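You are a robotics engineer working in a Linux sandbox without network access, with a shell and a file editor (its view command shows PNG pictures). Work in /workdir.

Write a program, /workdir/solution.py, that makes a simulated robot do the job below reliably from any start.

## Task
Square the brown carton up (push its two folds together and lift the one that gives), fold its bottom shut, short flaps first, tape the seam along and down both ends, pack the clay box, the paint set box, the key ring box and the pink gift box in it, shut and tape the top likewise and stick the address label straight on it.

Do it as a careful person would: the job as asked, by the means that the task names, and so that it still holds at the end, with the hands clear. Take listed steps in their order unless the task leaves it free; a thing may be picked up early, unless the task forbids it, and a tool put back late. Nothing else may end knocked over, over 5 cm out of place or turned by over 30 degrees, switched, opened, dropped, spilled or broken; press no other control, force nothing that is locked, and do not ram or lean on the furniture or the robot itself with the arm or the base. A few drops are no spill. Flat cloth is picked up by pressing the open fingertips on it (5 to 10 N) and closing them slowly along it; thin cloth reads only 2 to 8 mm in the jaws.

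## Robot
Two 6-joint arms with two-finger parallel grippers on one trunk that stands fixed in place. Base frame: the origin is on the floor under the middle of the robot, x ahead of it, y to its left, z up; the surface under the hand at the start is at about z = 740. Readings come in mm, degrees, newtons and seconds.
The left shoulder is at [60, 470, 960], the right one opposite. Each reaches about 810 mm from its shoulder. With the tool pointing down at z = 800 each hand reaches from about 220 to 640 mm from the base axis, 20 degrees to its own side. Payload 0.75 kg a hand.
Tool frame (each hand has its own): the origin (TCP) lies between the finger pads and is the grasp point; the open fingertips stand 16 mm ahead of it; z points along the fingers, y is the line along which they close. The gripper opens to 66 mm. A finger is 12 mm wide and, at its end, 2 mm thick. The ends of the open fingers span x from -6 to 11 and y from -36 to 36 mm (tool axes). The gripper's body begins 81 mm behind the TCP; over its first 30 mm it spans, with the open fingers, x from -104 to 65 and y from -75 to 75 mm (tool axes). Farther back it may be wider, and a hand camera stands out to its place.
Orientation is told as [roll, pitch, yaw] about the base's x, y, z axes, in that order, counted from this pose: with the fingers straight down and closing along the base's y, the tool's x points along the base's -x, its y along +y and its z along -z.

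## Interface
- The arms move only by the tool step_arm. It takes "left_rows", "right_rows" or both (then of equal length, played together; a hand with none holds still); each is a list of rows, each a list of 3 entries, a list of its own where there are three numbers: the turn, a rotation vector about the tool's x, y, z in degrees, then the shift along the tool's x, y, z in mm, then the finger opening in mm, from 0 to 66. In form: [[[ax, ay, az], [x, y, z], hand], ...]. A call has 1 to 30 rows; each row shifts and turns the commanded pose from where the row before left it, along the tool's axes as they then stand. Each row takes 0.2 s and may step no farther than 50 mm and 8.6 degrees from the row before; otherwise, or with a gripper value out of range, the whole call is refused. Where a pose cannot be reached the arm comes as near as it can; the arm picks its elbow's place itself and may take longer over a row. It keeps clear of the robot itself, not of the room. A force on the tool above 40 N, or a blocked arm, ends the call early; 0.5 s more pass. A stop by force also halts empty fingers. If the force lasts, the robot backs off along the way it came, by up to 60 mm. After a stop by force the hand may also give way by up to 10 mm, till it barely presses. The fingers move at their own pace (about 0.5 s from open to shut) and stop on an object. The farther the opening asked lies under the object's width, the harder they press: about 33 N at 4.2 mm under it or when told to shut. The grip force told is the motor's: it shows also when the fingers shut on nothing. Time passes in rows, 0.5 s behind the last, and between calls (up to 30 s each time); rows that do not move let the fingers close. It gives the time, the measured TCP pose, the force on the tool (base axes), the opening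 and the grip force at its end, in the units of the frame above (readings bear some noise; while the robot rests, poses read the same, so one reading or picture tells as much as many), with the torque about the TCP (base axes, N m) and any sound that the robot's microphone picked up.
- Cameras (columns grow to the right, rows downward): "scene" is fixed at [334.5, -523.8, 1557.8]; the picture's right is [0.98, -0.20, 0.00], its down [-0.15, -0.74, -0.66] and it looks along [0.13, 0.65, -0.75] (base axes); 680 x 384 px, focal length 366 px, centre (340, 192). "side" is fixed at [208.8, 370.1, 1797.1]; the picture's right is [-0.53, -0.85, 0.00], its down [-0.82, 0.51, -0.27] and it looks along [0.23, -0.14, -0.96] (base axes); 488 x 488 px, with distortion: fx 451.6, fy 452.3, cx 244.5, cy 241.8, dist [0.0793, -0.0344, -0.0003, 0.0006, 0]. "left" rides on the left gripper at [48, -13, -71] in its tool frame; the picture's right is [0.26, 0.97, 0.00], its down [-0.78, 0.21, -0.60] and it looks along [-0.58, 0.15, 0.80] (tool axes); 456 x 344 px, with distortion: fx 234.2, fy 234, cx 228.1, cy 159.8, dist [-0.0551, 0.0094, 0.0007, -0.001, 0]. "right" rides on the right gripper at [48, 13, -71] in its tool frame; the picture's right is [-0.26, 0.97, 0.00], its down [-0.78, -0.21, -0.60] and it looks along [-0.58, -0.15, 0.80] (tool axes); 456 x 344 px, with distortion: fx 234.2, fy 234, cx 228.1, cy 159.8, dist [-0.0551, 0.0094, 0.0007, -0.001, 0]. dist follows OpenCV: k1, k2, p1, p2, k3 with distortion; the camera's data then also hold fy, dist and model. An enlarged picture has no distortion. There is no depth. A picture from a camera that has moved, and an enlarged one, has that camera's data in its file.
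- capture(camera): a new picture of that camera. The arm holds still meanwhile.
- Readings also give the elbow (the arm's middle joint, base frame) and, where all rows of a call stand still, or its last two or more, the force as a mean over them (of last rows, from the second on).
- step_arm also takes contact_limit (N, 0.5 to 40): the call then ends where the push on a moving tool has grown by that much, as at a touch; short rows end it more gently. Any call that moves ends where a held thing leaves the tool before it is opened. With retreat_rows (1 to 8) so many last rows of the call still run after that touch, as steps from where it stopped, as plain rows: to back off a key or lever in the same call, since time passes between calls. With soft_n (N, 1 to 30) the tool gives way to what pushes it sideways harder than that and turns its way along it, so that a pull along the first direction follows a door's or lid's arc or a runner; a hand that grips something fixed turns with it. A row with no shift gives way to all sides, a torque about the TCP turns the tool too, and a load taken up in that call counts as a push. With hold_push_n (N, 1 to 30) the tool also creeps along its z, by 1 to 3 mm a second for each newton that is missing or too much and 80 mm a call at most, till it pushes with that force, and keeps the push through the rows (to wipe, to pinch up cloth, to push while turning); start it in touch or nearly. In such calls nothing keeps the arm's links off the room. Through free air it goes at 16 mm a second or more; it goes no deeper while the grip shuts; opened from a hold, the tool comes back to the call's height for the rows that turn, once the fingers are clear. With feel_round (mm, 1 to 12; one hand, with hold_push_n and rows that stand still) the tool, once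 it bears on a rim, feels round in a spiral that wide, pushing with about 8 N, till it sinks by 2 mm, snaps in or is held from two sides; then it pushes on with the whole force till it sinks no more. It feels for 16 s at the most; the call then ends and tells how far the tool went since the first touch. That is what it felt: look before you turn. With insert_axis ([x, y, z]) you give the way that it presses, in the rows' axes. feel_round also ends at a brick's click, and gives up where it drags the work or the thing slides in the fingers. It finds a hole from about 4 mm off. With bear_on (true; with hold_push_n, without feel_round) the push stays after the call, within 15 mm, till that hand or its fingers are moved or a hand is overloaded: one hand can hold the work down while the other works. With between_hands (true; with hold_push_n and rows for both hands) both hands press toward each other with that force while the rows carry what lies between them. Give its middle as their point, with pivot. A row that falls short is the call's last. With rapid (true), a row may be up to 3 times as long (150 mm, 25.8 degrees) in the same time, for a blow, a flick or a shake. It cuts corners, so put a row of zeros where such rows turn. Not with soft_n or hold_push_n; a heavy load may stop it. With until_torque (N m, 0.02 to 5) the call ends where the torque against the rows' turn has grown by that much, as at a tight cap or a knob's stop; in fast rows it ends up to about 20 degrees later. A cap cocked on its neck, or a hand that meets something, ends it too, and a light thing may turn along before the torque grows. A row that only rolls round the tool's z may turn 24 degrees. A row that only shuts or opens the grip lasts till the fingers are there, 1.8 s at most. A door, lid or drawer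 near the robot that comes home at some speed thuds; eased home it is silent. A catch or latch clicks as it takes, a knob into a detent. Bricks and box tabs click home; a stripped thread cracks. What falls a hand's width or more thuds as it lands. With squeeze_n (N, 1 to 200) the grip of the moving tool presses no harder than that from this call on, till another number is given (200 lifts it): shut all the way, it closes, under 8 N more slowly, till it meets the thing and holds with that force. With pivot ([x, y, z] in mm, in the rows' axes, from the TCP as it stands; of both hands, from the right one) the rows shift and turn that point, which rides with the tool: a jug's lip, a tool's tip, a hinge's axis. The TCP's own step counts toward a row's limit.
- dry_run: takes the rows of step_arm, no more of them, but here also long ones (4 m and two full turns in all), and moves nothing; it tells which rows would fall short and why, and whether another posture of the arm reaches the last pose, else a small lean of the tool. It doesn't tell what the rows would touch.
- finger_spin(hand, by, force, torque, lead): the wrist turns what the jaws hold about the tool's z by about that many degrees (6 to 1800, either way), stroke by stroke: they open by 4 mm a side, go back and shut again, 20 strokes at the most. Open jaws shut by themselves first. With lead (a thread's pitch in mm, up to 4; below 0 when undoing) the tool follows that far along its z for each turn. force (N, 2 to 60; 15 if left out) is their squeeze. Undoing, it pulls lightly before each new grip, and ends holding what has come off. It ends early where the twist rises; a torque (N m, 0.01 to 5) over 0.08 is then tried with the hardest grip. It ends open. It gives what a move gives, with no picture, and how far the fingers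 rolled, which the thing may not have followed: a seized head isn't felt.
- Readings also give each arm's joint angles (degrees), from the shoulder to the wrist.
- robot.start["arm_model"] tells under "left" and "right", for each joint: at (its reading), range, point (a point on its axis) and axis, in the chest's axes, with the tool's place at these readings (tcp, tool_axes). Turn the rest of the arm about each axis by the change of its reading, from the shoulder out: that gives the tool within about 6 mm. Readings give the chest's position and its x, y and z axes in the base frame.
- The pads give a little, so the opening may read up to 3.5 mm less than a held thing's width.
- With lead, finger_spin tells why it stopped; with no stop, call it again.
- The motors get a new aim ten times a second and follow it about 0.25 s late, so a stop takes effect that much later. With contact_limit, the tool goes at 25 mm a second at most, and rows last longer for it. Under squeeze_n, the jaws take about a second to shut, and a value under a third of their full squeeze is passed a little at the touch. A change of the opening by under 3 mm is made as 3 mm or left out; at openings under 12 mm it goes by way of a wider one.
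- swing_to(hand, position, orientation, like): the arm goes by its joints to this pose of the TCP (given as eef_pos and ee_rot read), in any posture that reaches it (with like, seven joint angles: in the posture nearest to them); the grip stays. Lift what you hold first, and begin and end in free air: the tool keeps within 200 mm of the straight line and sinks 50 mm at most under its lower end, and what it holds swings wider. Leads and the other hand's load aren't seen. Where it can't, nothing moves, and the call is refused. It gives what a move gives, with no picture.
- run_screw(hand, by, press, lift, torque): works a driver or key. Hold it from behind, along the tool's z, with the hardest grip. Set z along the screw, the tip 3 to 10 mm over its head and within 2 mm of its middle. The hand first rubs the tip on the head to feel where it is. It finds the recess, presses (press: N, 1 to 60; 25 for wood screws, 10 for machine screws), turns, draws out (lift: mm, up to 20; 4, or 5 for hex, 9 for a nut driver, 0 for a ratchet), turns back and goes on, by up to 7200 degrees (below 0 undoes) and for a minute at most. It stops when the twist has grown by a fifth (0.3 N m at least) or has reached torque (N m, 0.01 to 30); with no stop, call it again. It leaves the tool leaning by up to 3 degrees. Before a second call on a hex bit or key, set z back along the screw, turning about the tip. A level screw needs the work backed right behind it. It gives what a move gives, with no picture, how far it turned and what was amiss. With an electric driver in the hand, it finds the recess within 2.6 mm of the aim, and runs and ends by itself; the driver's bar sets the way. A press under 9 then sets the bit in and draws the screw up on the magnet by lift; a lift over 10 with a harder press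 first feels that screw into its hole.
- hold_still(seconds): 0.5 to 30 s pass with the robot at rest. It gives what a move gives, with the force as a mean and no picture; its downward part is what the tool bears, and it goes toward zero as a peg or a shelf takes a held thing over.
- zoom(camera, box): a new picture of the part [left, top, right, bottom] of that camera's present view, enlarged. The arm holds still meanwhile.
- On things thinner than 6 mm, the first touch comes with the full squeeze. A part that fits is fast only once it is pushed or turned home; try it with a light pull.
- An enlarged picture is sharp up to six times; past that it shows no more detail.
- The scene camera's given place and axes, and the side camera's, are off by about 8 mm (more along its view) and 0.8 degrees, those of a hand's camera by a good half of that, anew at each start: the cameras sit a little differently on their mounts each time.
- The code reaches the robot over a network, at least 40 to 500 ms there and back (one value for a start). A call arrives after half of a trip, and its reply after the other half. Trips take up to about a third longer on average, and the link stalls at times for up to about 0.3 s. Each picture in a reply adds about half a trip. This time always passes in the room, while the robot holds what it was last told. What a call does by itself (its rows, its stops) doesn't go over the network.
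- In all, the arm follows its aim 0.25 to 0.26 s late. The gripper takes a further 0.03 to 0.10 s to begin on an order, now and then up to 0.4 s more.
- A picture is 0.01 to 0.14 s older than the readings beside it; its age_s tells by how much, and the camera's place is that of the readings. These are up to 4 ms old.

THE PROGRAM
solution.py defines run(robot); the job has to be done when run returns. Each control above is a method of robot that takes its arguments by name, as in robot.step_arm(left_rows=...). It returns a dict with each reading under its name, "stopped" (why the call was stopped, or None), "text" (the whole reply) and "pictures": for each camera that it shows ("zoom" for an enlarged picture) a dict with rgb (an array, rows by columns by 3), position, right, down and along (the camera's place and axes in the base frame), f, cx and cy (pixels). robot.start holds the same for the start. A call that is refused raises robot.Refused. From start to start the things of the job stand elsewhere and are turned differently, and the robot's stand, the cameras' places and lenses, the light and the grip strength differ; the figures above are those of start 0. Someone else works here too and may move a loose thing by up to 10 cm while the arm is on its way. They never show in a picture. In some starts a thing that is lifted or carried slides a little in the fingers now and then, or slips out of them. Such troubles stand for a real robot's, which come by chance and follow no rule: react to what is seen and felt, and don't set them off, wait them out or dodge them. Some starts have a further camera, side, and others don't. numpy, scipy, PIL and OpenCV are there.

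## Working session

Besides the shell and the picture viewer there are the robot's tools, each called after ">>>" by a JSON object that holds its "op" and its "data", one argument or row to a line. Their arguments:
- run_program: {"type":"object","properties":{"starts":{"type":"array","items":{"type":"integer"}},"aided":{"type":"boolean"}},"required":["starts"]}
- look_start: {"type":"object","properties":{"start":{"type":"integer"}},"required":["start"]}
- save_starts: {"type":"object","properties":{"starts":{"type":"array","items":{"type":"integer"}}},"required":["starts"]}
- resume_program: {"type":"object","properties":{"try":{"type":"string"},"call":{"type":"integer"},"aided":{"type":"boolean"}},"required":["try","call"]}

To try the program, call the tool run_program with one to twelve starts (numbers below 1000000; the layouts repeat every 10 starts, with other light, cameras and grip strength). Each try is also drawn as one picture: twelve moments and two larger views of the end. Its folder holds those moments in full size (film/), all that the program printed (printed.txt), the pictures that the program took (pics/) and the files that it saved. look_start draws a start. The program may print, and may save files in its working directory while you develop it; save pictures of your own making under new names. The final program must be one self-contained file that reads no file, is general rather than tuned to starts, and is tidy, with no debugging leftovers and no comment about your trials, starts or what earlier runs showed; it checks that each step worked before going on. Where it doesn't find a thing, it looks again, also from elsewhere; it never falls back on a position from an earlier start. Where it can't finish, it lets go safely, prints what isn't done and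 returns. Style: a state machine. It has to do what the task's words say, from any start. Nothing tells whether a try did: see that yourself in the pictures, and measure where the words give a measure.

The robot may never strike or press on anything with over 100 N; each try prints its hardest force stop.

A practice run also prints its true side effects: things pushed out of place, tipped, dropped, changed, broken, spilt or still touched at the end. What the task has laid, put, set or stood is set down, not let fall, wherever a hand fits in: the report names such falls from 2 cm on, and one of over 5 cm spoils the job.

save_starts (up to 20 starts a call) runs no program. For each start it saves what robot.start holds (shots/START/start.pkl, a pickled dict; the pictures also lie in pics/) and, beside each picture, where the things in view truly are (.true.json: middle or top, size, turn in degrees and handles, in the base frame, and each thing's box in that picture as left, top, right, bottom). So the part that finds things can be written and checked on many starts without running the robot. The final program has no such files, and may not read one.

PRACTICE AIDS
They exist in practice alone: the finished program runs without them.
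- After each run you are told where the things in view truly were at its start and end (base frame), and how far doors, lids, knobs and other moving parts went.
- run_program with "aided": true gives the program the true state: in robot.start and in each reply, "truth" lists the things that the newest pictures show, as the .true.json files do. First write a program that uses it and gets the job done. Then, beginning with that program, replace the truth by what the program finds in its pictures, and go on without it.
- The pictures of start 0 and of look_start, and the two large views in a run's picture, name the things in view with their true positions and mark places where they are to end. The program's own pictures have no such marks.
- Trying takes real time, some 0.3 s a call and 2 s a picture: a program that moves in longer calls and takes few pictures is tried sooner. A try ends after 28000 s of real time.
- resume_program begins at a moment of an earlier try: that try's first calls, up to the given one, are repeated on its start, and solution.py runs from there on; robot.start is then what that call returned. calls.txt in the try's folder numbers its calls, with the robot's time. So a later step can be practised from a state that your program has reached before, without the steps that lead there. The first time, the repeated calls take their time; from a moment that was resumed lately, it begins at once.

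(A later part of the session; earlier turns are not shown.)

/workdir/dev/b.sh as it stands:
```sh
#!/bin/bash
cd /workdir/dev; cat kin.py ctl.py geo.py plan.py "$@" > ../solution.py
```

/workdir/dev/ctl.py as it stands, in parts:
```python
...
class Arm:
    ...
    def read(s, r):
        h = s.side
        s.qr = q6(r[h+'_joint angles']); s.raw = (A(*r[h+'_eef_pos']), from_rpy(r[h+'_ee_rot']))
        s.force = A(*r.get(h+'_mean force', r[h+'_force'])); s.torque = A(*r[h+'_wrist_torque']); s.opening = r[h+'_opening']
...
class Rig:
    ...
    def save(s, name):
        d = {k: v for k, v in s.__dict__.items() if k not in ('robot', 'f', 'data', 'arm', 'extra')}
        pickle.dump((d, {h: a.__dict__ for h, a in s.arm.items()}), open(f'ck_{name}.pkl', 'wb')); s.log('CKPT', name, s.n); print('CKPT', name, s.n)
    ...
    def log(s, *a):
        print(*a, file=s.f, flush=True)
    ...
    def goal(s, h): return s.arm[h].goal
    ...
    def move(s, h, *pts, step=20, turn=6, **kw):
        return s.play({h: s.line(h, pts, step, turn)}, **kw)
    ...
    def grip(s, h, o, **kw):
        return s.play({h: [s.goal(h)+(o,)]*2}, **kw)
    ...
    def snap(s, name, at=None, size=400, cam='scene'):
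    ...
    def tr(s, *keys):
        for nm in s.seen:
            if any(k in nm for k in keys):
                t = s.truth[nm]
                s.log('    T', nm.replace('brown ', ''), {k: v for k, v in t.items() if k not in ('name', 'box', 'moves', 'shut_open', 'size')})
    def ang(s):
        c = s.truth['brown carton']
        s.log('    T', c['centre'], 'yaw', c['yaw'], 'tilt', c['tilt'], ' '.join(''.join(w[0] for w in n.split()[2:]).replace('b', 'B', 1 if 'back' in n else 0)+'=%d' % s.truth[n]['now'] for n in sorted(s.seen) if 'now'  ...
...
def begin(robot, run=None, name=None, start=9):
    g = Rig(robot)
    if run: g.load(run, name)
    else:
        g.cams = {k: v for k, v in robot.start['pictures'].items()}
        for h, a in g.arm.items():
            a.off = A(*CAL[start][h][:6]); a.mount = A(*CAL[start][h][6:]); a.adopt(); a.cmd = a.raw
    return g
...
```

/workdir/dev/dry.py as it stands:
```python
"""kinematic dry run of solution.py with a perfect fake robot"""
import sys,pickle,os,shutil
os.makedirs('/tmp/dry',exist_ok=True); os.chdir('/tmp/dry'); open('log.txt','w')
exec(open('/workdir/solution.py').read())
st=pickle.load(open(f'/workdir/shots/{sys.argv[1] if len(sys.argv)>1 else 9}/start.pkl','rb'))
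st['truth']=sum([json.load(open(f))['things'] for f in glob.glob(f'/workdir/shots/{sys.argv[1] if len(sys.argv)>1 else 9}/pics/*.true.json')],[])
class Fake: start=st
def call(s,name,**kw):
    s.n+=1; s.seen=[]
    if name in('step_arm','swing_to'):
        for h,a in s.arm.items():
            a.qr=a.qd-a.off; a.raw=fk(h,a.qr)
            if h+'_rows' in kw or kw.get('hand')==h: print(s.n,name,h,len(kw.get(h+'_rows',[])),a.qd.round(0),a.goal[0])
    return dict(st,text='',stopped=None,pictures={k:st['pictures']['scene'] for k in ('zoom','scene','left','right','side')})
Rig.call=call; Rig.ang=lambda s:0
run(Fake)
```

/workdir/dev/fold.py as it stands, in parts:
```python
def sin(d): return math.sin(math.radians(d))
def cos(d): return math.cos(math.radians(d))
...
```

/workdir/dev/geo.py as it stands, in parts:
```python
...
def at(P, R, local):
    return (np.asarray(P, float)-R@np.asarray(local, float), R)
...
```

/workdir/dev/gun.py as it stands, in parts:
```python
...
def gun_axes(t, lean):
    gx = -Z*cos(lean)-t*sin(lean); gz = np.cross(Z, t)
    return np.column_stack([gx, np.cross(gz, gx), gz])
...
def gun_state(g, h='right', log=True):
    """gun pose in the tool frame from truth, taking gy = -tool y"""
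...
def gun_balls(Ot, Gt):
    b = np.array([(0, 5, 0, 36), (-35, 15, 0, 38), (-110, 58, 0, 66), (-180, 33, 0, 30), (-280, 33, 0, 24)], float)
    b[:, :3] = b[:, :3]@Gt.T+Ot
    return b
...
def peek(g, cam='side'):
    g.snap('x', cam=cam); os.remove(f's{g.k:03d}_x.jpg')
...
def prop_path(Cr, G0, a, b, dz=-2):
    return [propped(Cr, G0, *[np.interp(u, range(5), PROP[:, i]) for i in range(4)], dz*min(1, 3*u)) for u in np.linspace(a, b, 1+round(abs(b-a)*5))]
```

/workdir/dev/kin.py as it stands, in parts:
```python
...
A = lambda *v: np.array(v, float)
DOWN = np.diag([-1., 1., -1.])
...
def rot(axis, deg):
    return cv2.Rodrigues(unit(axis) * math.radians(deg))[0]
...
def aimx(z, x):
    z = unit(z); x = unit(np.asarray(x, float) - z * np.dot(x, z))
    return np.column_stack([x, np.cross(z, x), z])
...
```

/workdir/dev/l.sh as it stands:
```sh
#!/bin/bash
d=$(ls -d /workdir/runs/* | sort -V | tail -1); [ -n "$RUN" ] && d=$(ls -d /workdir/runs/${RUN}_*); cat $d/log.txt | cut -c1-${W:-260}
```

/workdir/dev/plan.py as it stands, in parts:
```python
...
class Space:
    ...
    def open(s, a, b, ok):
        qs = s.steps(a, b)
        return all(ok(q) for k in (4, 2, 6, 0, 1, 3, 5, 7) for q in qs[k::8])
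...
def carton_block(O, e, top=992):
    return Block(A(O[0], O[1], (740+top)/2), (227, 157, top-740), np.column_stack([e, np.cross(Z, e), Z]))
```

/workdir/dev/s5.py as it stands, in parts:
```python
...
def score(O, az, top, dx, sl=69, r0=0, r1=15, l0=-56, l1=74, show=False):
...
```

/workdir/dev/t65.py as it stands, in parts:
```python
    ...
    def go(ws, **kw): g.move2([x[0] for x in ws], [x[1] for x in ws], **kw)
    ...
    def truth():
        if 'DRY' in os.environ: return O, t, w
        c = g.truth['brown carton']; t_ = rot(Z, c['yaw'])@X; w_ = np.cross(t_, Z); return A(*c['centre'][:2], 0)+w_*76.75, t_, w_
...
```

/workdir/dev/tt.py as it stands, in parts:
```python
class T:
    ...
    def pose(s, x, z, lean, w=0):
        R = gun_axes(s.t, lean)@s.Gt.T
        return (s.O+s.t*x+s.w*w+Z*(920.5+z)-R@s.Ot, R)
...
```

```bash
cd /workdir/dev; ./l.sh | grep -v '^  go' | cut -c1-150; python3 mos.py 3 420 's0*.jpg'
```

```text
398 shut l p [457.1 -18.6 855.5] err [1.4 2.2 0. ] [0.2 0.3 0.1] F [-7.3  7.2  7.8] o 0.0
398 shut r p [416.8 -84.2 856.9] err [1.5 0.3 1.3] [-0.2  0.  -0.1] F [ 0.4 -2.7 14.2] o 0.0
    T [386.0, -89.0, 792.0] yaw 140.0 tilt 90 Bbf=90 Btf=90 Bw=92 fbf=90 ftf=90 lbf=89 ltf=100 lw=87 rtf=100
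400 rel l p [478.5   9.6 902.2] err [-2.3 -0.8 -3. ] [ 0.2  0.8 -0.3] F [ 8.5 -6.6 -3.8] o 0.0
400 rel r p [417.  -84.  857.1] err [1.6 0.5 1.5] [-0.1  0.1 -0.2] F [ 0.6 -1.8 13.5] o 0.0
    T [386.0, -89.0, 792.0] yaw 140.0 tilt 90 Bbf=90 Btf=40 Bw=92 fbf=90 ftf=90 lbf=89 ltf=100 lw=87 rtf=100
404 astride l p [404.6   9.2 859.5] err [ 8.5  6.5 -0.6] [ 1.1 -0.1  0.2] F [ 0.2  5.5 22.9] o 65.9
404 astride r p [416.6 -84.3 856.6] err [1.2 0.2 1.1] [-0.1  0.2 -0.2] F [-0.6 -2.5 12.9] o 0.0
    T [386.0, -89.0, 792.0] yaw 140.0 tilt 90 Btf=89 Bw=92 fbf=90 ftf=90 ltf=100 lw=87 rbf=89 rtf=100 rw=87
406 alone l p [404.6   8.9 859.7] err [ 8.5  6.2 -0.5] [ 0.9 -0.1  0.2] F [-0.8  5.5 23.9] o 65.9
406 alone r p [ 377.4 -129.1  893. ] err [ 0.7  1.3 -2.5] [-0.4  0.3  0.4] F [ 6.3  6.2 -6.4] o 0.0
    T [386.0, -89.0, 792.0] yaw 140.0 tilt 90 Bbf=90 Btf=89 Bw=92 fbf=90 ftf=90 ltf=100 rbf=89 rtf=100 rw=87
CKPT astride 407
13.0 21.9
    gun slant 62.9 inplane -0.0 pivot in gun [-193.8   30.2  -18.3] open 22.0 roller [ 593.4 -481.1  764.9] seen
13.2
20.5 21.9
    gun slant 60.6 inplane -0.6 pivot in gun [-192.6   29.8  -14.7] open 21.9 roller [ 596.3 -472.7  753.1] seen
19.7
    gun slant 61.6 inplane -0.5 pivot in gun [-192.5   33.6  -14.8] open 21.9 roller [ 551.5 -118.   873. ] seen
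CKPT ready 420
/workdir/runs/079_start9 6 (840, 1260, 3)
```

View /workdir/pics/m.png

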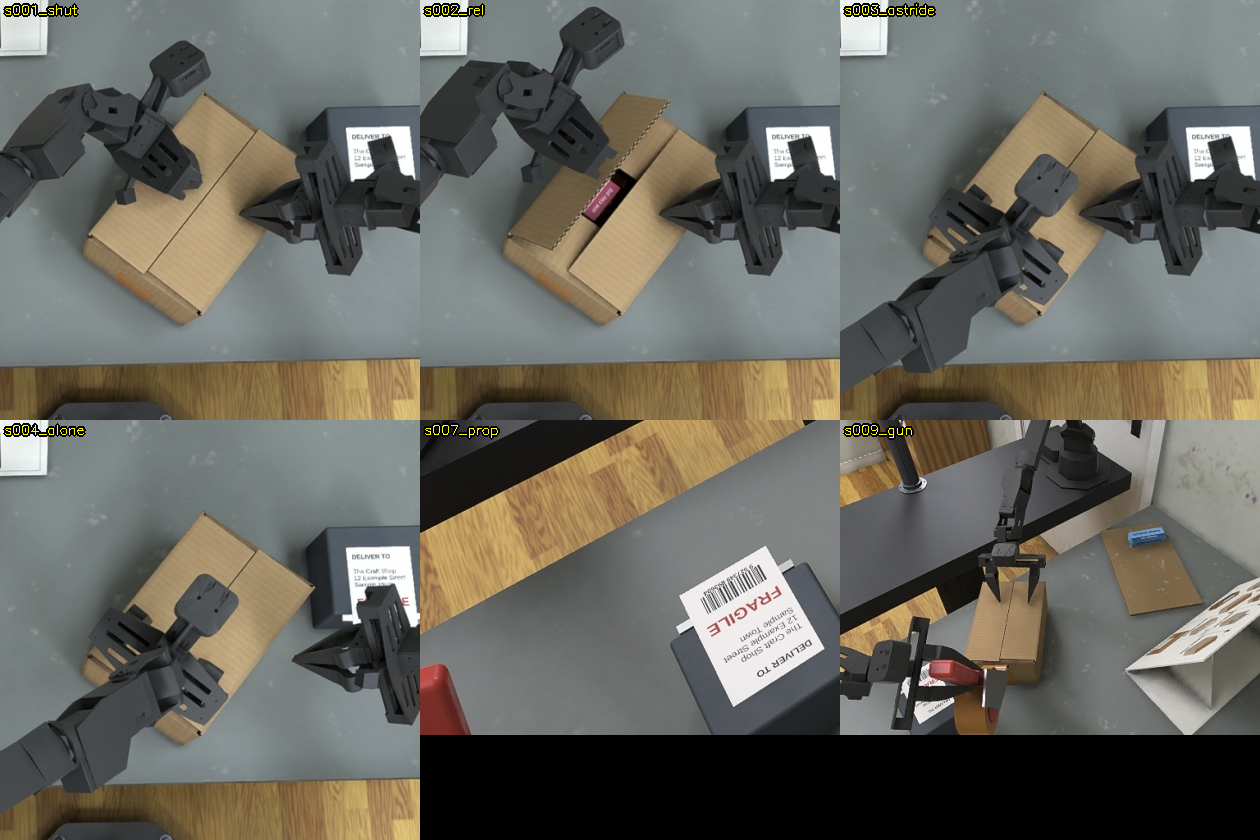

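```bash
cd /workdir/dev
cat > t66.py <<'EOF'
def run(robot):
    g = begin(robot, '079', 'ready'); a = g.arm['right']
    O, t = A(433, -28, 0), rot(Z, 140)@X; w = np.cross(t, Z); top = 844.6
    peek(g); Ot, Gt = gun_state(g); a.point = Ot; a.held = gun_balls(Ot, Gt)
    def P(s, z, lean, f=(0, 0, 0), yaw=0, roll=0):
        R = rot(t, roll*np.sign((rot(t, 12)@-w)[2]))@rot(Z, yaw)@gun_axes(t, lean)@Gt.T
        return at(O+t*s+Z*(top+z), R, Ot)+(0, f)
    mv = lambda *x, **kw: g.move('right', *x, **dict(dict(step=6, turn=2.5), **kw))
    def where(n):
        peek(g); f = g.f; g.f = open(os.devnull, 'w'); o, G = gun_state(g); g.f = f; p, R = g.pose('right'); c = p+R@o-O; gx = (R@G)[:, 0]
        g.log(g.n, n, 'roller s %.1f w %.1f z %.1f lean %.1f' % (c@t, c@w, c[2]-top, math.degrees(math.atan2(-gx@t, -gx[2]))), 'err', np.array([t, w, Z])@(p-g.goal('right')[0]), g.truth['brown carton']['centre'], g.r['right_opening'])
    heard = lambda: 'heard' in g.r['text'] and 'rip' in g.r['text'].split('heard')[-1]
    def wall(sg, zs, L, roll):
        mv(P(sg*138, zs[0], L, Z*0, -2, roll), step=8); mv(P(sg*127, zs[0], L, Z*0, -2, roll), step=2)
        for z in zs:
            for f in (4, 6, 7.5, 9, 10.5, 12, 13.5):
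                mv(P(sg*125, z, L, -sg*t*f, -2, roll))
                if heard(): break
            where(f'z {z} f {f}')
    wall(-1, (-44, -27, -9), -54, 0)
    mv(P(-135, 0, -52), P(-135, 26, -25), P(-112, 28, -5)); g.snap('wall', O+Z*830, 400)
    peek(g); Ot, Gt = gun_state(g)
    mv(P(-106, 13, 0, -Z*10))
    for s in range(-88, -15, 18): mv(P(s, 13, 0, -Z*10))
    where('half')
    pL, RL = g.goal('left'); g.move('left', (pL, RL, 66, Z*0), (pL+Z*40,), (pL+Z*60+w*170,))
    for s in range(2, 112, 18): mv(P(s, 13, s*.3, -Z*10))
    mv(P(106, 13, 50, -Z*10)); where('end')
    u = rot(Z, 74)@X; R2 = aimx(-Z*cos(42)-u*sin(42), u); p2 = at(O+Z*top-t*5+w*15, R2, (0, 0, 16))[0]
    g.extra = [carton_block(O, t, top+2)]; g.go('left', p2+Z*35+w*40, R2, 0); g.move('left', (p2+Z*8,)); g.move('left', (p2+Z*2, R2, 0, -Z*24), step=5); g.snap('hold', O+Z*830, 400); g.ang()
    g.save('hold')
    mv(P(104, 28, 52), P(134, 28, 58))
    wall(1, (4, -13, -31), 74, 12)
    mv(P(140, -4, 62, Z*0, 0, 8)); mv(P(190, 40, 52), step=8)
    pL, RL = g.goal('left'); g.move('left', (pL, RL, 0, Z*0), (pL+Z*50,)); g.go('left', A(400, 330, 1000), DOWN)
    g.snap('done', O+Z*830, 400, 'side'); peek(g); Ot, Gt = gun_state(g)
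    pr = prop_path(g.Cr, g.G0, 4, 0)
    mv(P(100, 70, 30), P(-130, 70, -10), (pr[0][0]+Z*110, pr[0][1]), step=20, turn=5); mv(pr[0], step=10); a.load = (.33, NIP); a.held = None
    mv(*pr[:16], step=12, turn=6); g.grip('right', 0, squeeze_n=14); mv(*pr[16:], step=12, turn=6)
    a.load = (0, NIP); a.point = A(0, 0, 16); g.grip('right', 50, squeeze_n=200); p, R = g.goal('right'); g.move('right', (p-R[:, 2]*80,)); g.snap('gun', cam='right'); g.tr('gun'); g.snap('done', O+Z*830, 400)
    g.save('taped')
EOF
./b.sh fold.py gun.py tt.py t66.py; DRY=1 python3 dry.py 9 2>&1 | tail -70 | awk 'NR%4==0' | cut -c1-100
```

```text
425 step_arm right 1 [  8.  53.  70.  99.  56. -67.] [ 666.7 -222.5  889.1]
429 step_arm right 1 [  8.  53.  70.  99.  56. -67.] [ 666.7 -222.5  889.1]
434 step_arm right 1 [  8.  51.  70.  98.  56. -65.] [ 666.7 -222.5  906.1]
438 step_arm right 1 [  8.  51.  70.  98.  56. -65.] [ 666.7 -222.5  906.1]
443 step_arm right 1 [  8.  49.  70.  96.  55. -62.] [ 666.7 -222.5  924.1]
448 step_arm right 30 [ 21.  23.  86.  83.  33. -79.] [ 595.2 -154.4 1050.2]
454 step_arm right 3 [  35.   15.   97.   96.   14. -101.] [ 517.1  -88.8 1054.3]
459 step_arm left 16 [36. 23. 92.  4. 30. -7.] [505.4 132.9 920.1]
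    run(Fake)
  File "<string>", line 168, in move
```

```bash
cd /workdir/dev; cat > s7.py <<'EOF'
exec(open('s5.py').read().split("for top in")[0])
def poses(top, r0, r1, l0, l1):
    return [(-125, -50, l0, r0), (-140, -50, l0, r0), (-125, -10, l0, r0), (-135, 24, -25, 0)]+[(s, 12, max(0, s*.3), 0) for s in range(-110, 111, 10)]+[(132, 26, 58, r1), (125, 0, l1, r1), (125, -36, l1, r1), (190, 30, 52, r1)]
for top in (918.5, 844.6):
  for sl in (48, 54, 62):
    for O, az in ((A(421, -41, 0), 141), (A(433, -28, 0), 140), (A(410, -30, 0), 146), (A(440, -50, 0), 143)):
        print(top, sl, O[:2], az, score(O, az, top, 0, sl, r1=0 if top > 900 else 8, l0=-54)[1].round(0))
EOF
python3 s7.py
```

```text
918.5 48 [421. -41.] 141 [-13.  77.   7.  92.  32.  99.]
918.5 48 [433. -28.] 140 [1000. 1000. 1000. 1000. 1000. 1000.]
918.5 48 [410. -30.] 146 [1000. 1000. 1000. 1000. 1000. 1000.]
918.5 48 [440. -50.] 143 [1000. 1000. 1000. 1000. 1000. 1000.]
918.5 54 [421. -41.] 141 [-4. 31. 18. 67. 32. 99.]
918.5 54 [433. -28.] 140 [-12.  32.   9.  67.  39.  99.]
918.5 54 [410. -30.] 146 [1000. 1000. 1000. 1000. 1000. 1000.]
918.5 54 [440. -50.] 143 [1000. 1000. 1000. 1000. 1000. 1000.]
918.5 62 [421. -41.] 141 [ 4. 17. 33. 64. 32. 93.]
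918.5 62 [433. -28.] 140 [-14.  19.  28.  64.  39.  93.]
918.5 62 [410. -30.] 146 [-2. 17. 17. 64. 36. 93.]
918.5 62 [440. -50.] 143 [-9. 18.  9. 64. 50. 93.]
844.6 48 [421. -41.] 141 [-9. 73.  0. 18.  6. 99.]
844.6 48 [433. -28.] 140 [-15.  74. -12.  18.  19.  99.]
844.6 48 [410. -30.] 146 [1000. 1000. 1000. 1000. 1000. 1000.]
844.6 48 [440. -50.] 143 [1000. 1000. 1000. 1000. 1000. 1000.]
844.6 54 [421. -41.] 141 [-1. 17.  5.  1.  6. 46.]
844.6 54 [433. -28.] 140 [-6. 19.  1. 18. 19. 99.]
844.6 54 [410. -30.] 146 [-14.  71.  -9.  18.  25.  99.]
844.6 54 [440. -50.] 143 [1000. 1000. 1000. 1000. 1000. 1000.]
844.6 62 [421. -41.] 141 [-2.  4. 19. -1.  6. 41.]
844.6 62 [433. -28.] 140 [ 8.  5. 11. -1. 19. 41.]
844.6 62 [410. -30.] 146 [-0.  4.  4. -1. 25. 41.]
844.6 62 [440. -50.] 143 [-8.  4. -3. -1. 24. 41.]
```

```bash
cd /workdir/dev; cat > s7.py <<'EOF'
exec(open('s5.py').read().split("for top in")[0])
def poses(top, r0, r1, l0, l1):
    return [(-140, -46, l0, r0), (-135, 24, -25, 0)]+[(s, 12, max(0, s*.4), 0) for s in (-110, -50, -25, 0, 25, 50, 80, 110)]+[(132, 26, 62, r1), (125, 0, l1, r1), (125, -36, l1, r1), (180, 20, 65, r1)]
for top in (918.5, 844.6):
  for sl in (58,):
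    for O, az in ((A(425, -45, 0), 141), ):
        print(top, sl, O[:2], az); score(O, az, top, 0, sl, r1=0 if top > 900 else 12, l0=-54, show=True)
EOF
python3 s7.py
```

```text
918.5 58 [425. -45.] 141
-140 -46 -54 [  5.  57.  42.  74.  71. -35.] [ 5. 66. 25. 96. 47. 99.]
-135 24 -25 [ 14.  31.  55.  54.  59. -38.] [ 28.  54.  77. 223. 152.  99.]
-110 12 0 [ 29.  14.  76.  31.  37. -37.] [ 79.  32. 111. 246. 171.  99.]
-50 12 0 [ 37.  11.  82.  22.  32. -27.] [ 94.  27. 119. 246. 179.  99.]
-25 12 0 [ 40.  10.  83.  18.  31. -21.] [ 99.  26. 121. 246. 185.  99.]
0 12 0 [ 44.   9.  84.  12.  30. -14.] [102.  25. 122. 246. 191.  99.]
25 12 10.0 [ 55.   9.  84. -17.  30.   9.] [103.  25. 123. 250. 210.  99.]
50 12 20.0 [ 66.  11.  82. -41.  37.  26.] [ 97.  32. 118. 235. 230. 324.]
80 12 32.0 [ 77.  18.  77. -57.  48.  34.] [ 81.  43. 105. 208. 256. 303.]
110 12 44.0 [ 86.  27.  68. -67.  59.  34.] [ 57.  54.  85. 183. 286. 269.]
132 26 62 [ 93.  42.  53. -77.  70.  25.] [ 24.  65.  56. 166. 326. 214.]
125 0 74 [ 95.  50.  54. -85.  74.  26.] [ 25.  69.  40. 102. 312. 133.]
125 -36 74 [ 95.  53.  56. -87.  73.  31.] [ 29.  68.  34.  66. 295.  97.]
180 20 65 [ 97.  57.  28. -76.  77.  14.] [ -9.  72.  26. 143. 361. 195.]
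844.6 58 [425. -45.] 141
-140 -46 -54 [  5.  64.  44.  77.  69. -44.] [ 9. 64. 13. 22. 15. 99.]
-135 24 -25 [ 14.  33.  68.  61.  52. -51.] [ 56.  47.  75. 149.  80.  99.]
-110 12 0 [ 29.  16.  88.  44.  27. -53.] [114.  22. 107. 172.  98.  99.]
-50 12 0 [ 37.  13.  93.  35.  21. -41.] [131.  16. 114. 172. 110.  99.]
-25 12 0 [ 40.  12.  94.  29.  19. -33.] [135.  14. 116. 172. 117.  99.]
0 12 0 [ 44.  11.  95.  21.  17. -24.] [139.  12. 117. 172. 125.  99.]
25 12 10.0 [ 55.  11.  95. -30.  18.  22.] [140.  13. 118. 176. 150.  99.]
50 12 20.0 [ 66.  14.  93. -57.  28.  45.] [132.  23. 113. 173. 175. 250.]
80 12 32.0 [ 77.  20.  87. -69.  42.  50.] [112.  37.  99. 153. 207. 229.]
110 12 44.0 [ 86.  31.  77. -75.  55.  48.] [ 82.  50.  79. 122. 242. 195.]
132 26 62 [ 91.  52.  42. -65.  71.  14.] [  6.  66.  35. 102. 293. 170.]
125 0 74 [ 93.  59.  45. -75.  71.  16.] [ 10.  66.  22.  40. 286.  89.]
125 -36 74 [ 93.  63.  45. -76.  70.  20.] [ 10.  65.  15.   4. 275.  53.]
```

```bash
cd /workdir; ls dev; wc -l dev/*.py | tail -80
```

```text
b.sh
base.py
cal.py
ctl.py
dry.py
fitarm.py
fitsag.py
fitsag2.py
fitsag3.py
fold.py
geo.py
gun.py
kin.py
l.sh
mos.py
plan.py
s1.py
s2.py
s3.py
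s4.py
s5.py
s6.py
s7.py
t1.py
t10.py
t11.py
t12.py
t13.py
t14.py
t15.py
t16.py
t17.py
t18.py
t19.py
t2.py
t20.py
t21.py
t22.py
t23.py
t24.py
t25.py
t26.py
t27.py
t28.py
t29.py
t3.py
t30.py
t31.py
t32.py
t33.py
t34.py
t35.py
t36.py
t37.py
t38.py
t39.py
t4.py
t40.py
t41.py
t42.py
t43.py
t44.py
t45.py
t46.py
t47.py
t48.py
t49.py
t5.py
t50.py
t51.py
t52.py
t53.py
t54.py
t55.py
t6.py
t60.py
t61.py
t62.py
t63.py
t64.py
t65.py
t66.py
t7.py
t8.py
t9.py
tt.py
vis.py
    19 dev/fitsag2.py
    20 dev/fitsag3.py
    24 dev/fold.py
    45 dev/geo.py
    36 dev/gun.py
    63 dev/kin.py
    24 dev/mos.py
    72 dev/plan.py
    14 dev/s1.py
     3 dev/s2.py
    23 dev/s3.py
    10 dev/s4.py
    22 dev/s5.py
    12 dev/s6.py
     7 dev/s7.py
    28 dev/t1.py
    22 dev/t10.py
    11 dev/t11.py
    24 dev/t12.py
    24 dev/t13.py
    13 dev/t14.py
    24 dev/t15.py
    16 dev/t16.py
    18 dev/t17.py
    25 dev/t18.py
    27 dev/t19.py
    28 dev/t2.py
    23 dev/t20.py
    18 dev/t21.py
    26 dev/t22.py
    32 dev/t23.py
    11 dev/t24.py
    15 dev/t25.py
    12 dev/t26.py
    13 dev/t27.py
    27 dev/t28.py
    27 dev/t29.py
     9 dev/t3.py
    23 dev/t30.py
    25 dev/t31.py
    23 dev/t32.py
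    25 dev/t33.py
     7 dev/t34.py
    10 dev/t35.py
    16 dev/t36.py
    11 dev/t37.py
    18 dev/t38.py
    16 dev/t39.py
    24 dev/t4.py
    28 dev/t40.py
    13 dev/t41.py
    16 dev/t42.py
    48 dev/t43.py
    17 dev/t44.py
     6 dev/t45.py
    26 dev/t46.py
    11 dev/t47.py
    13 dev/t48.py
    11 dev/t49.py
    32 dev/t5.py
    26 dev/t50.py
    26 dev/t51.py
    18 dev/t52.py
    15 dev/t53.py
    16 dev/t54.py
    32 dev/t55.py
    25 dev/t6.py
    31 dev/t60.py
    18 dev/t61.py
    20 dev/t62.py
    39 dev/t63.py
    28 dev/t64.py
    40 dev/t65.py
    41 dev/t66.py
    30 dev/t7.py
    29 dev/t8.py
    15 dev/t9.py
    22 dev/tt.py
    22 dev/vis.py
  2198 total
```

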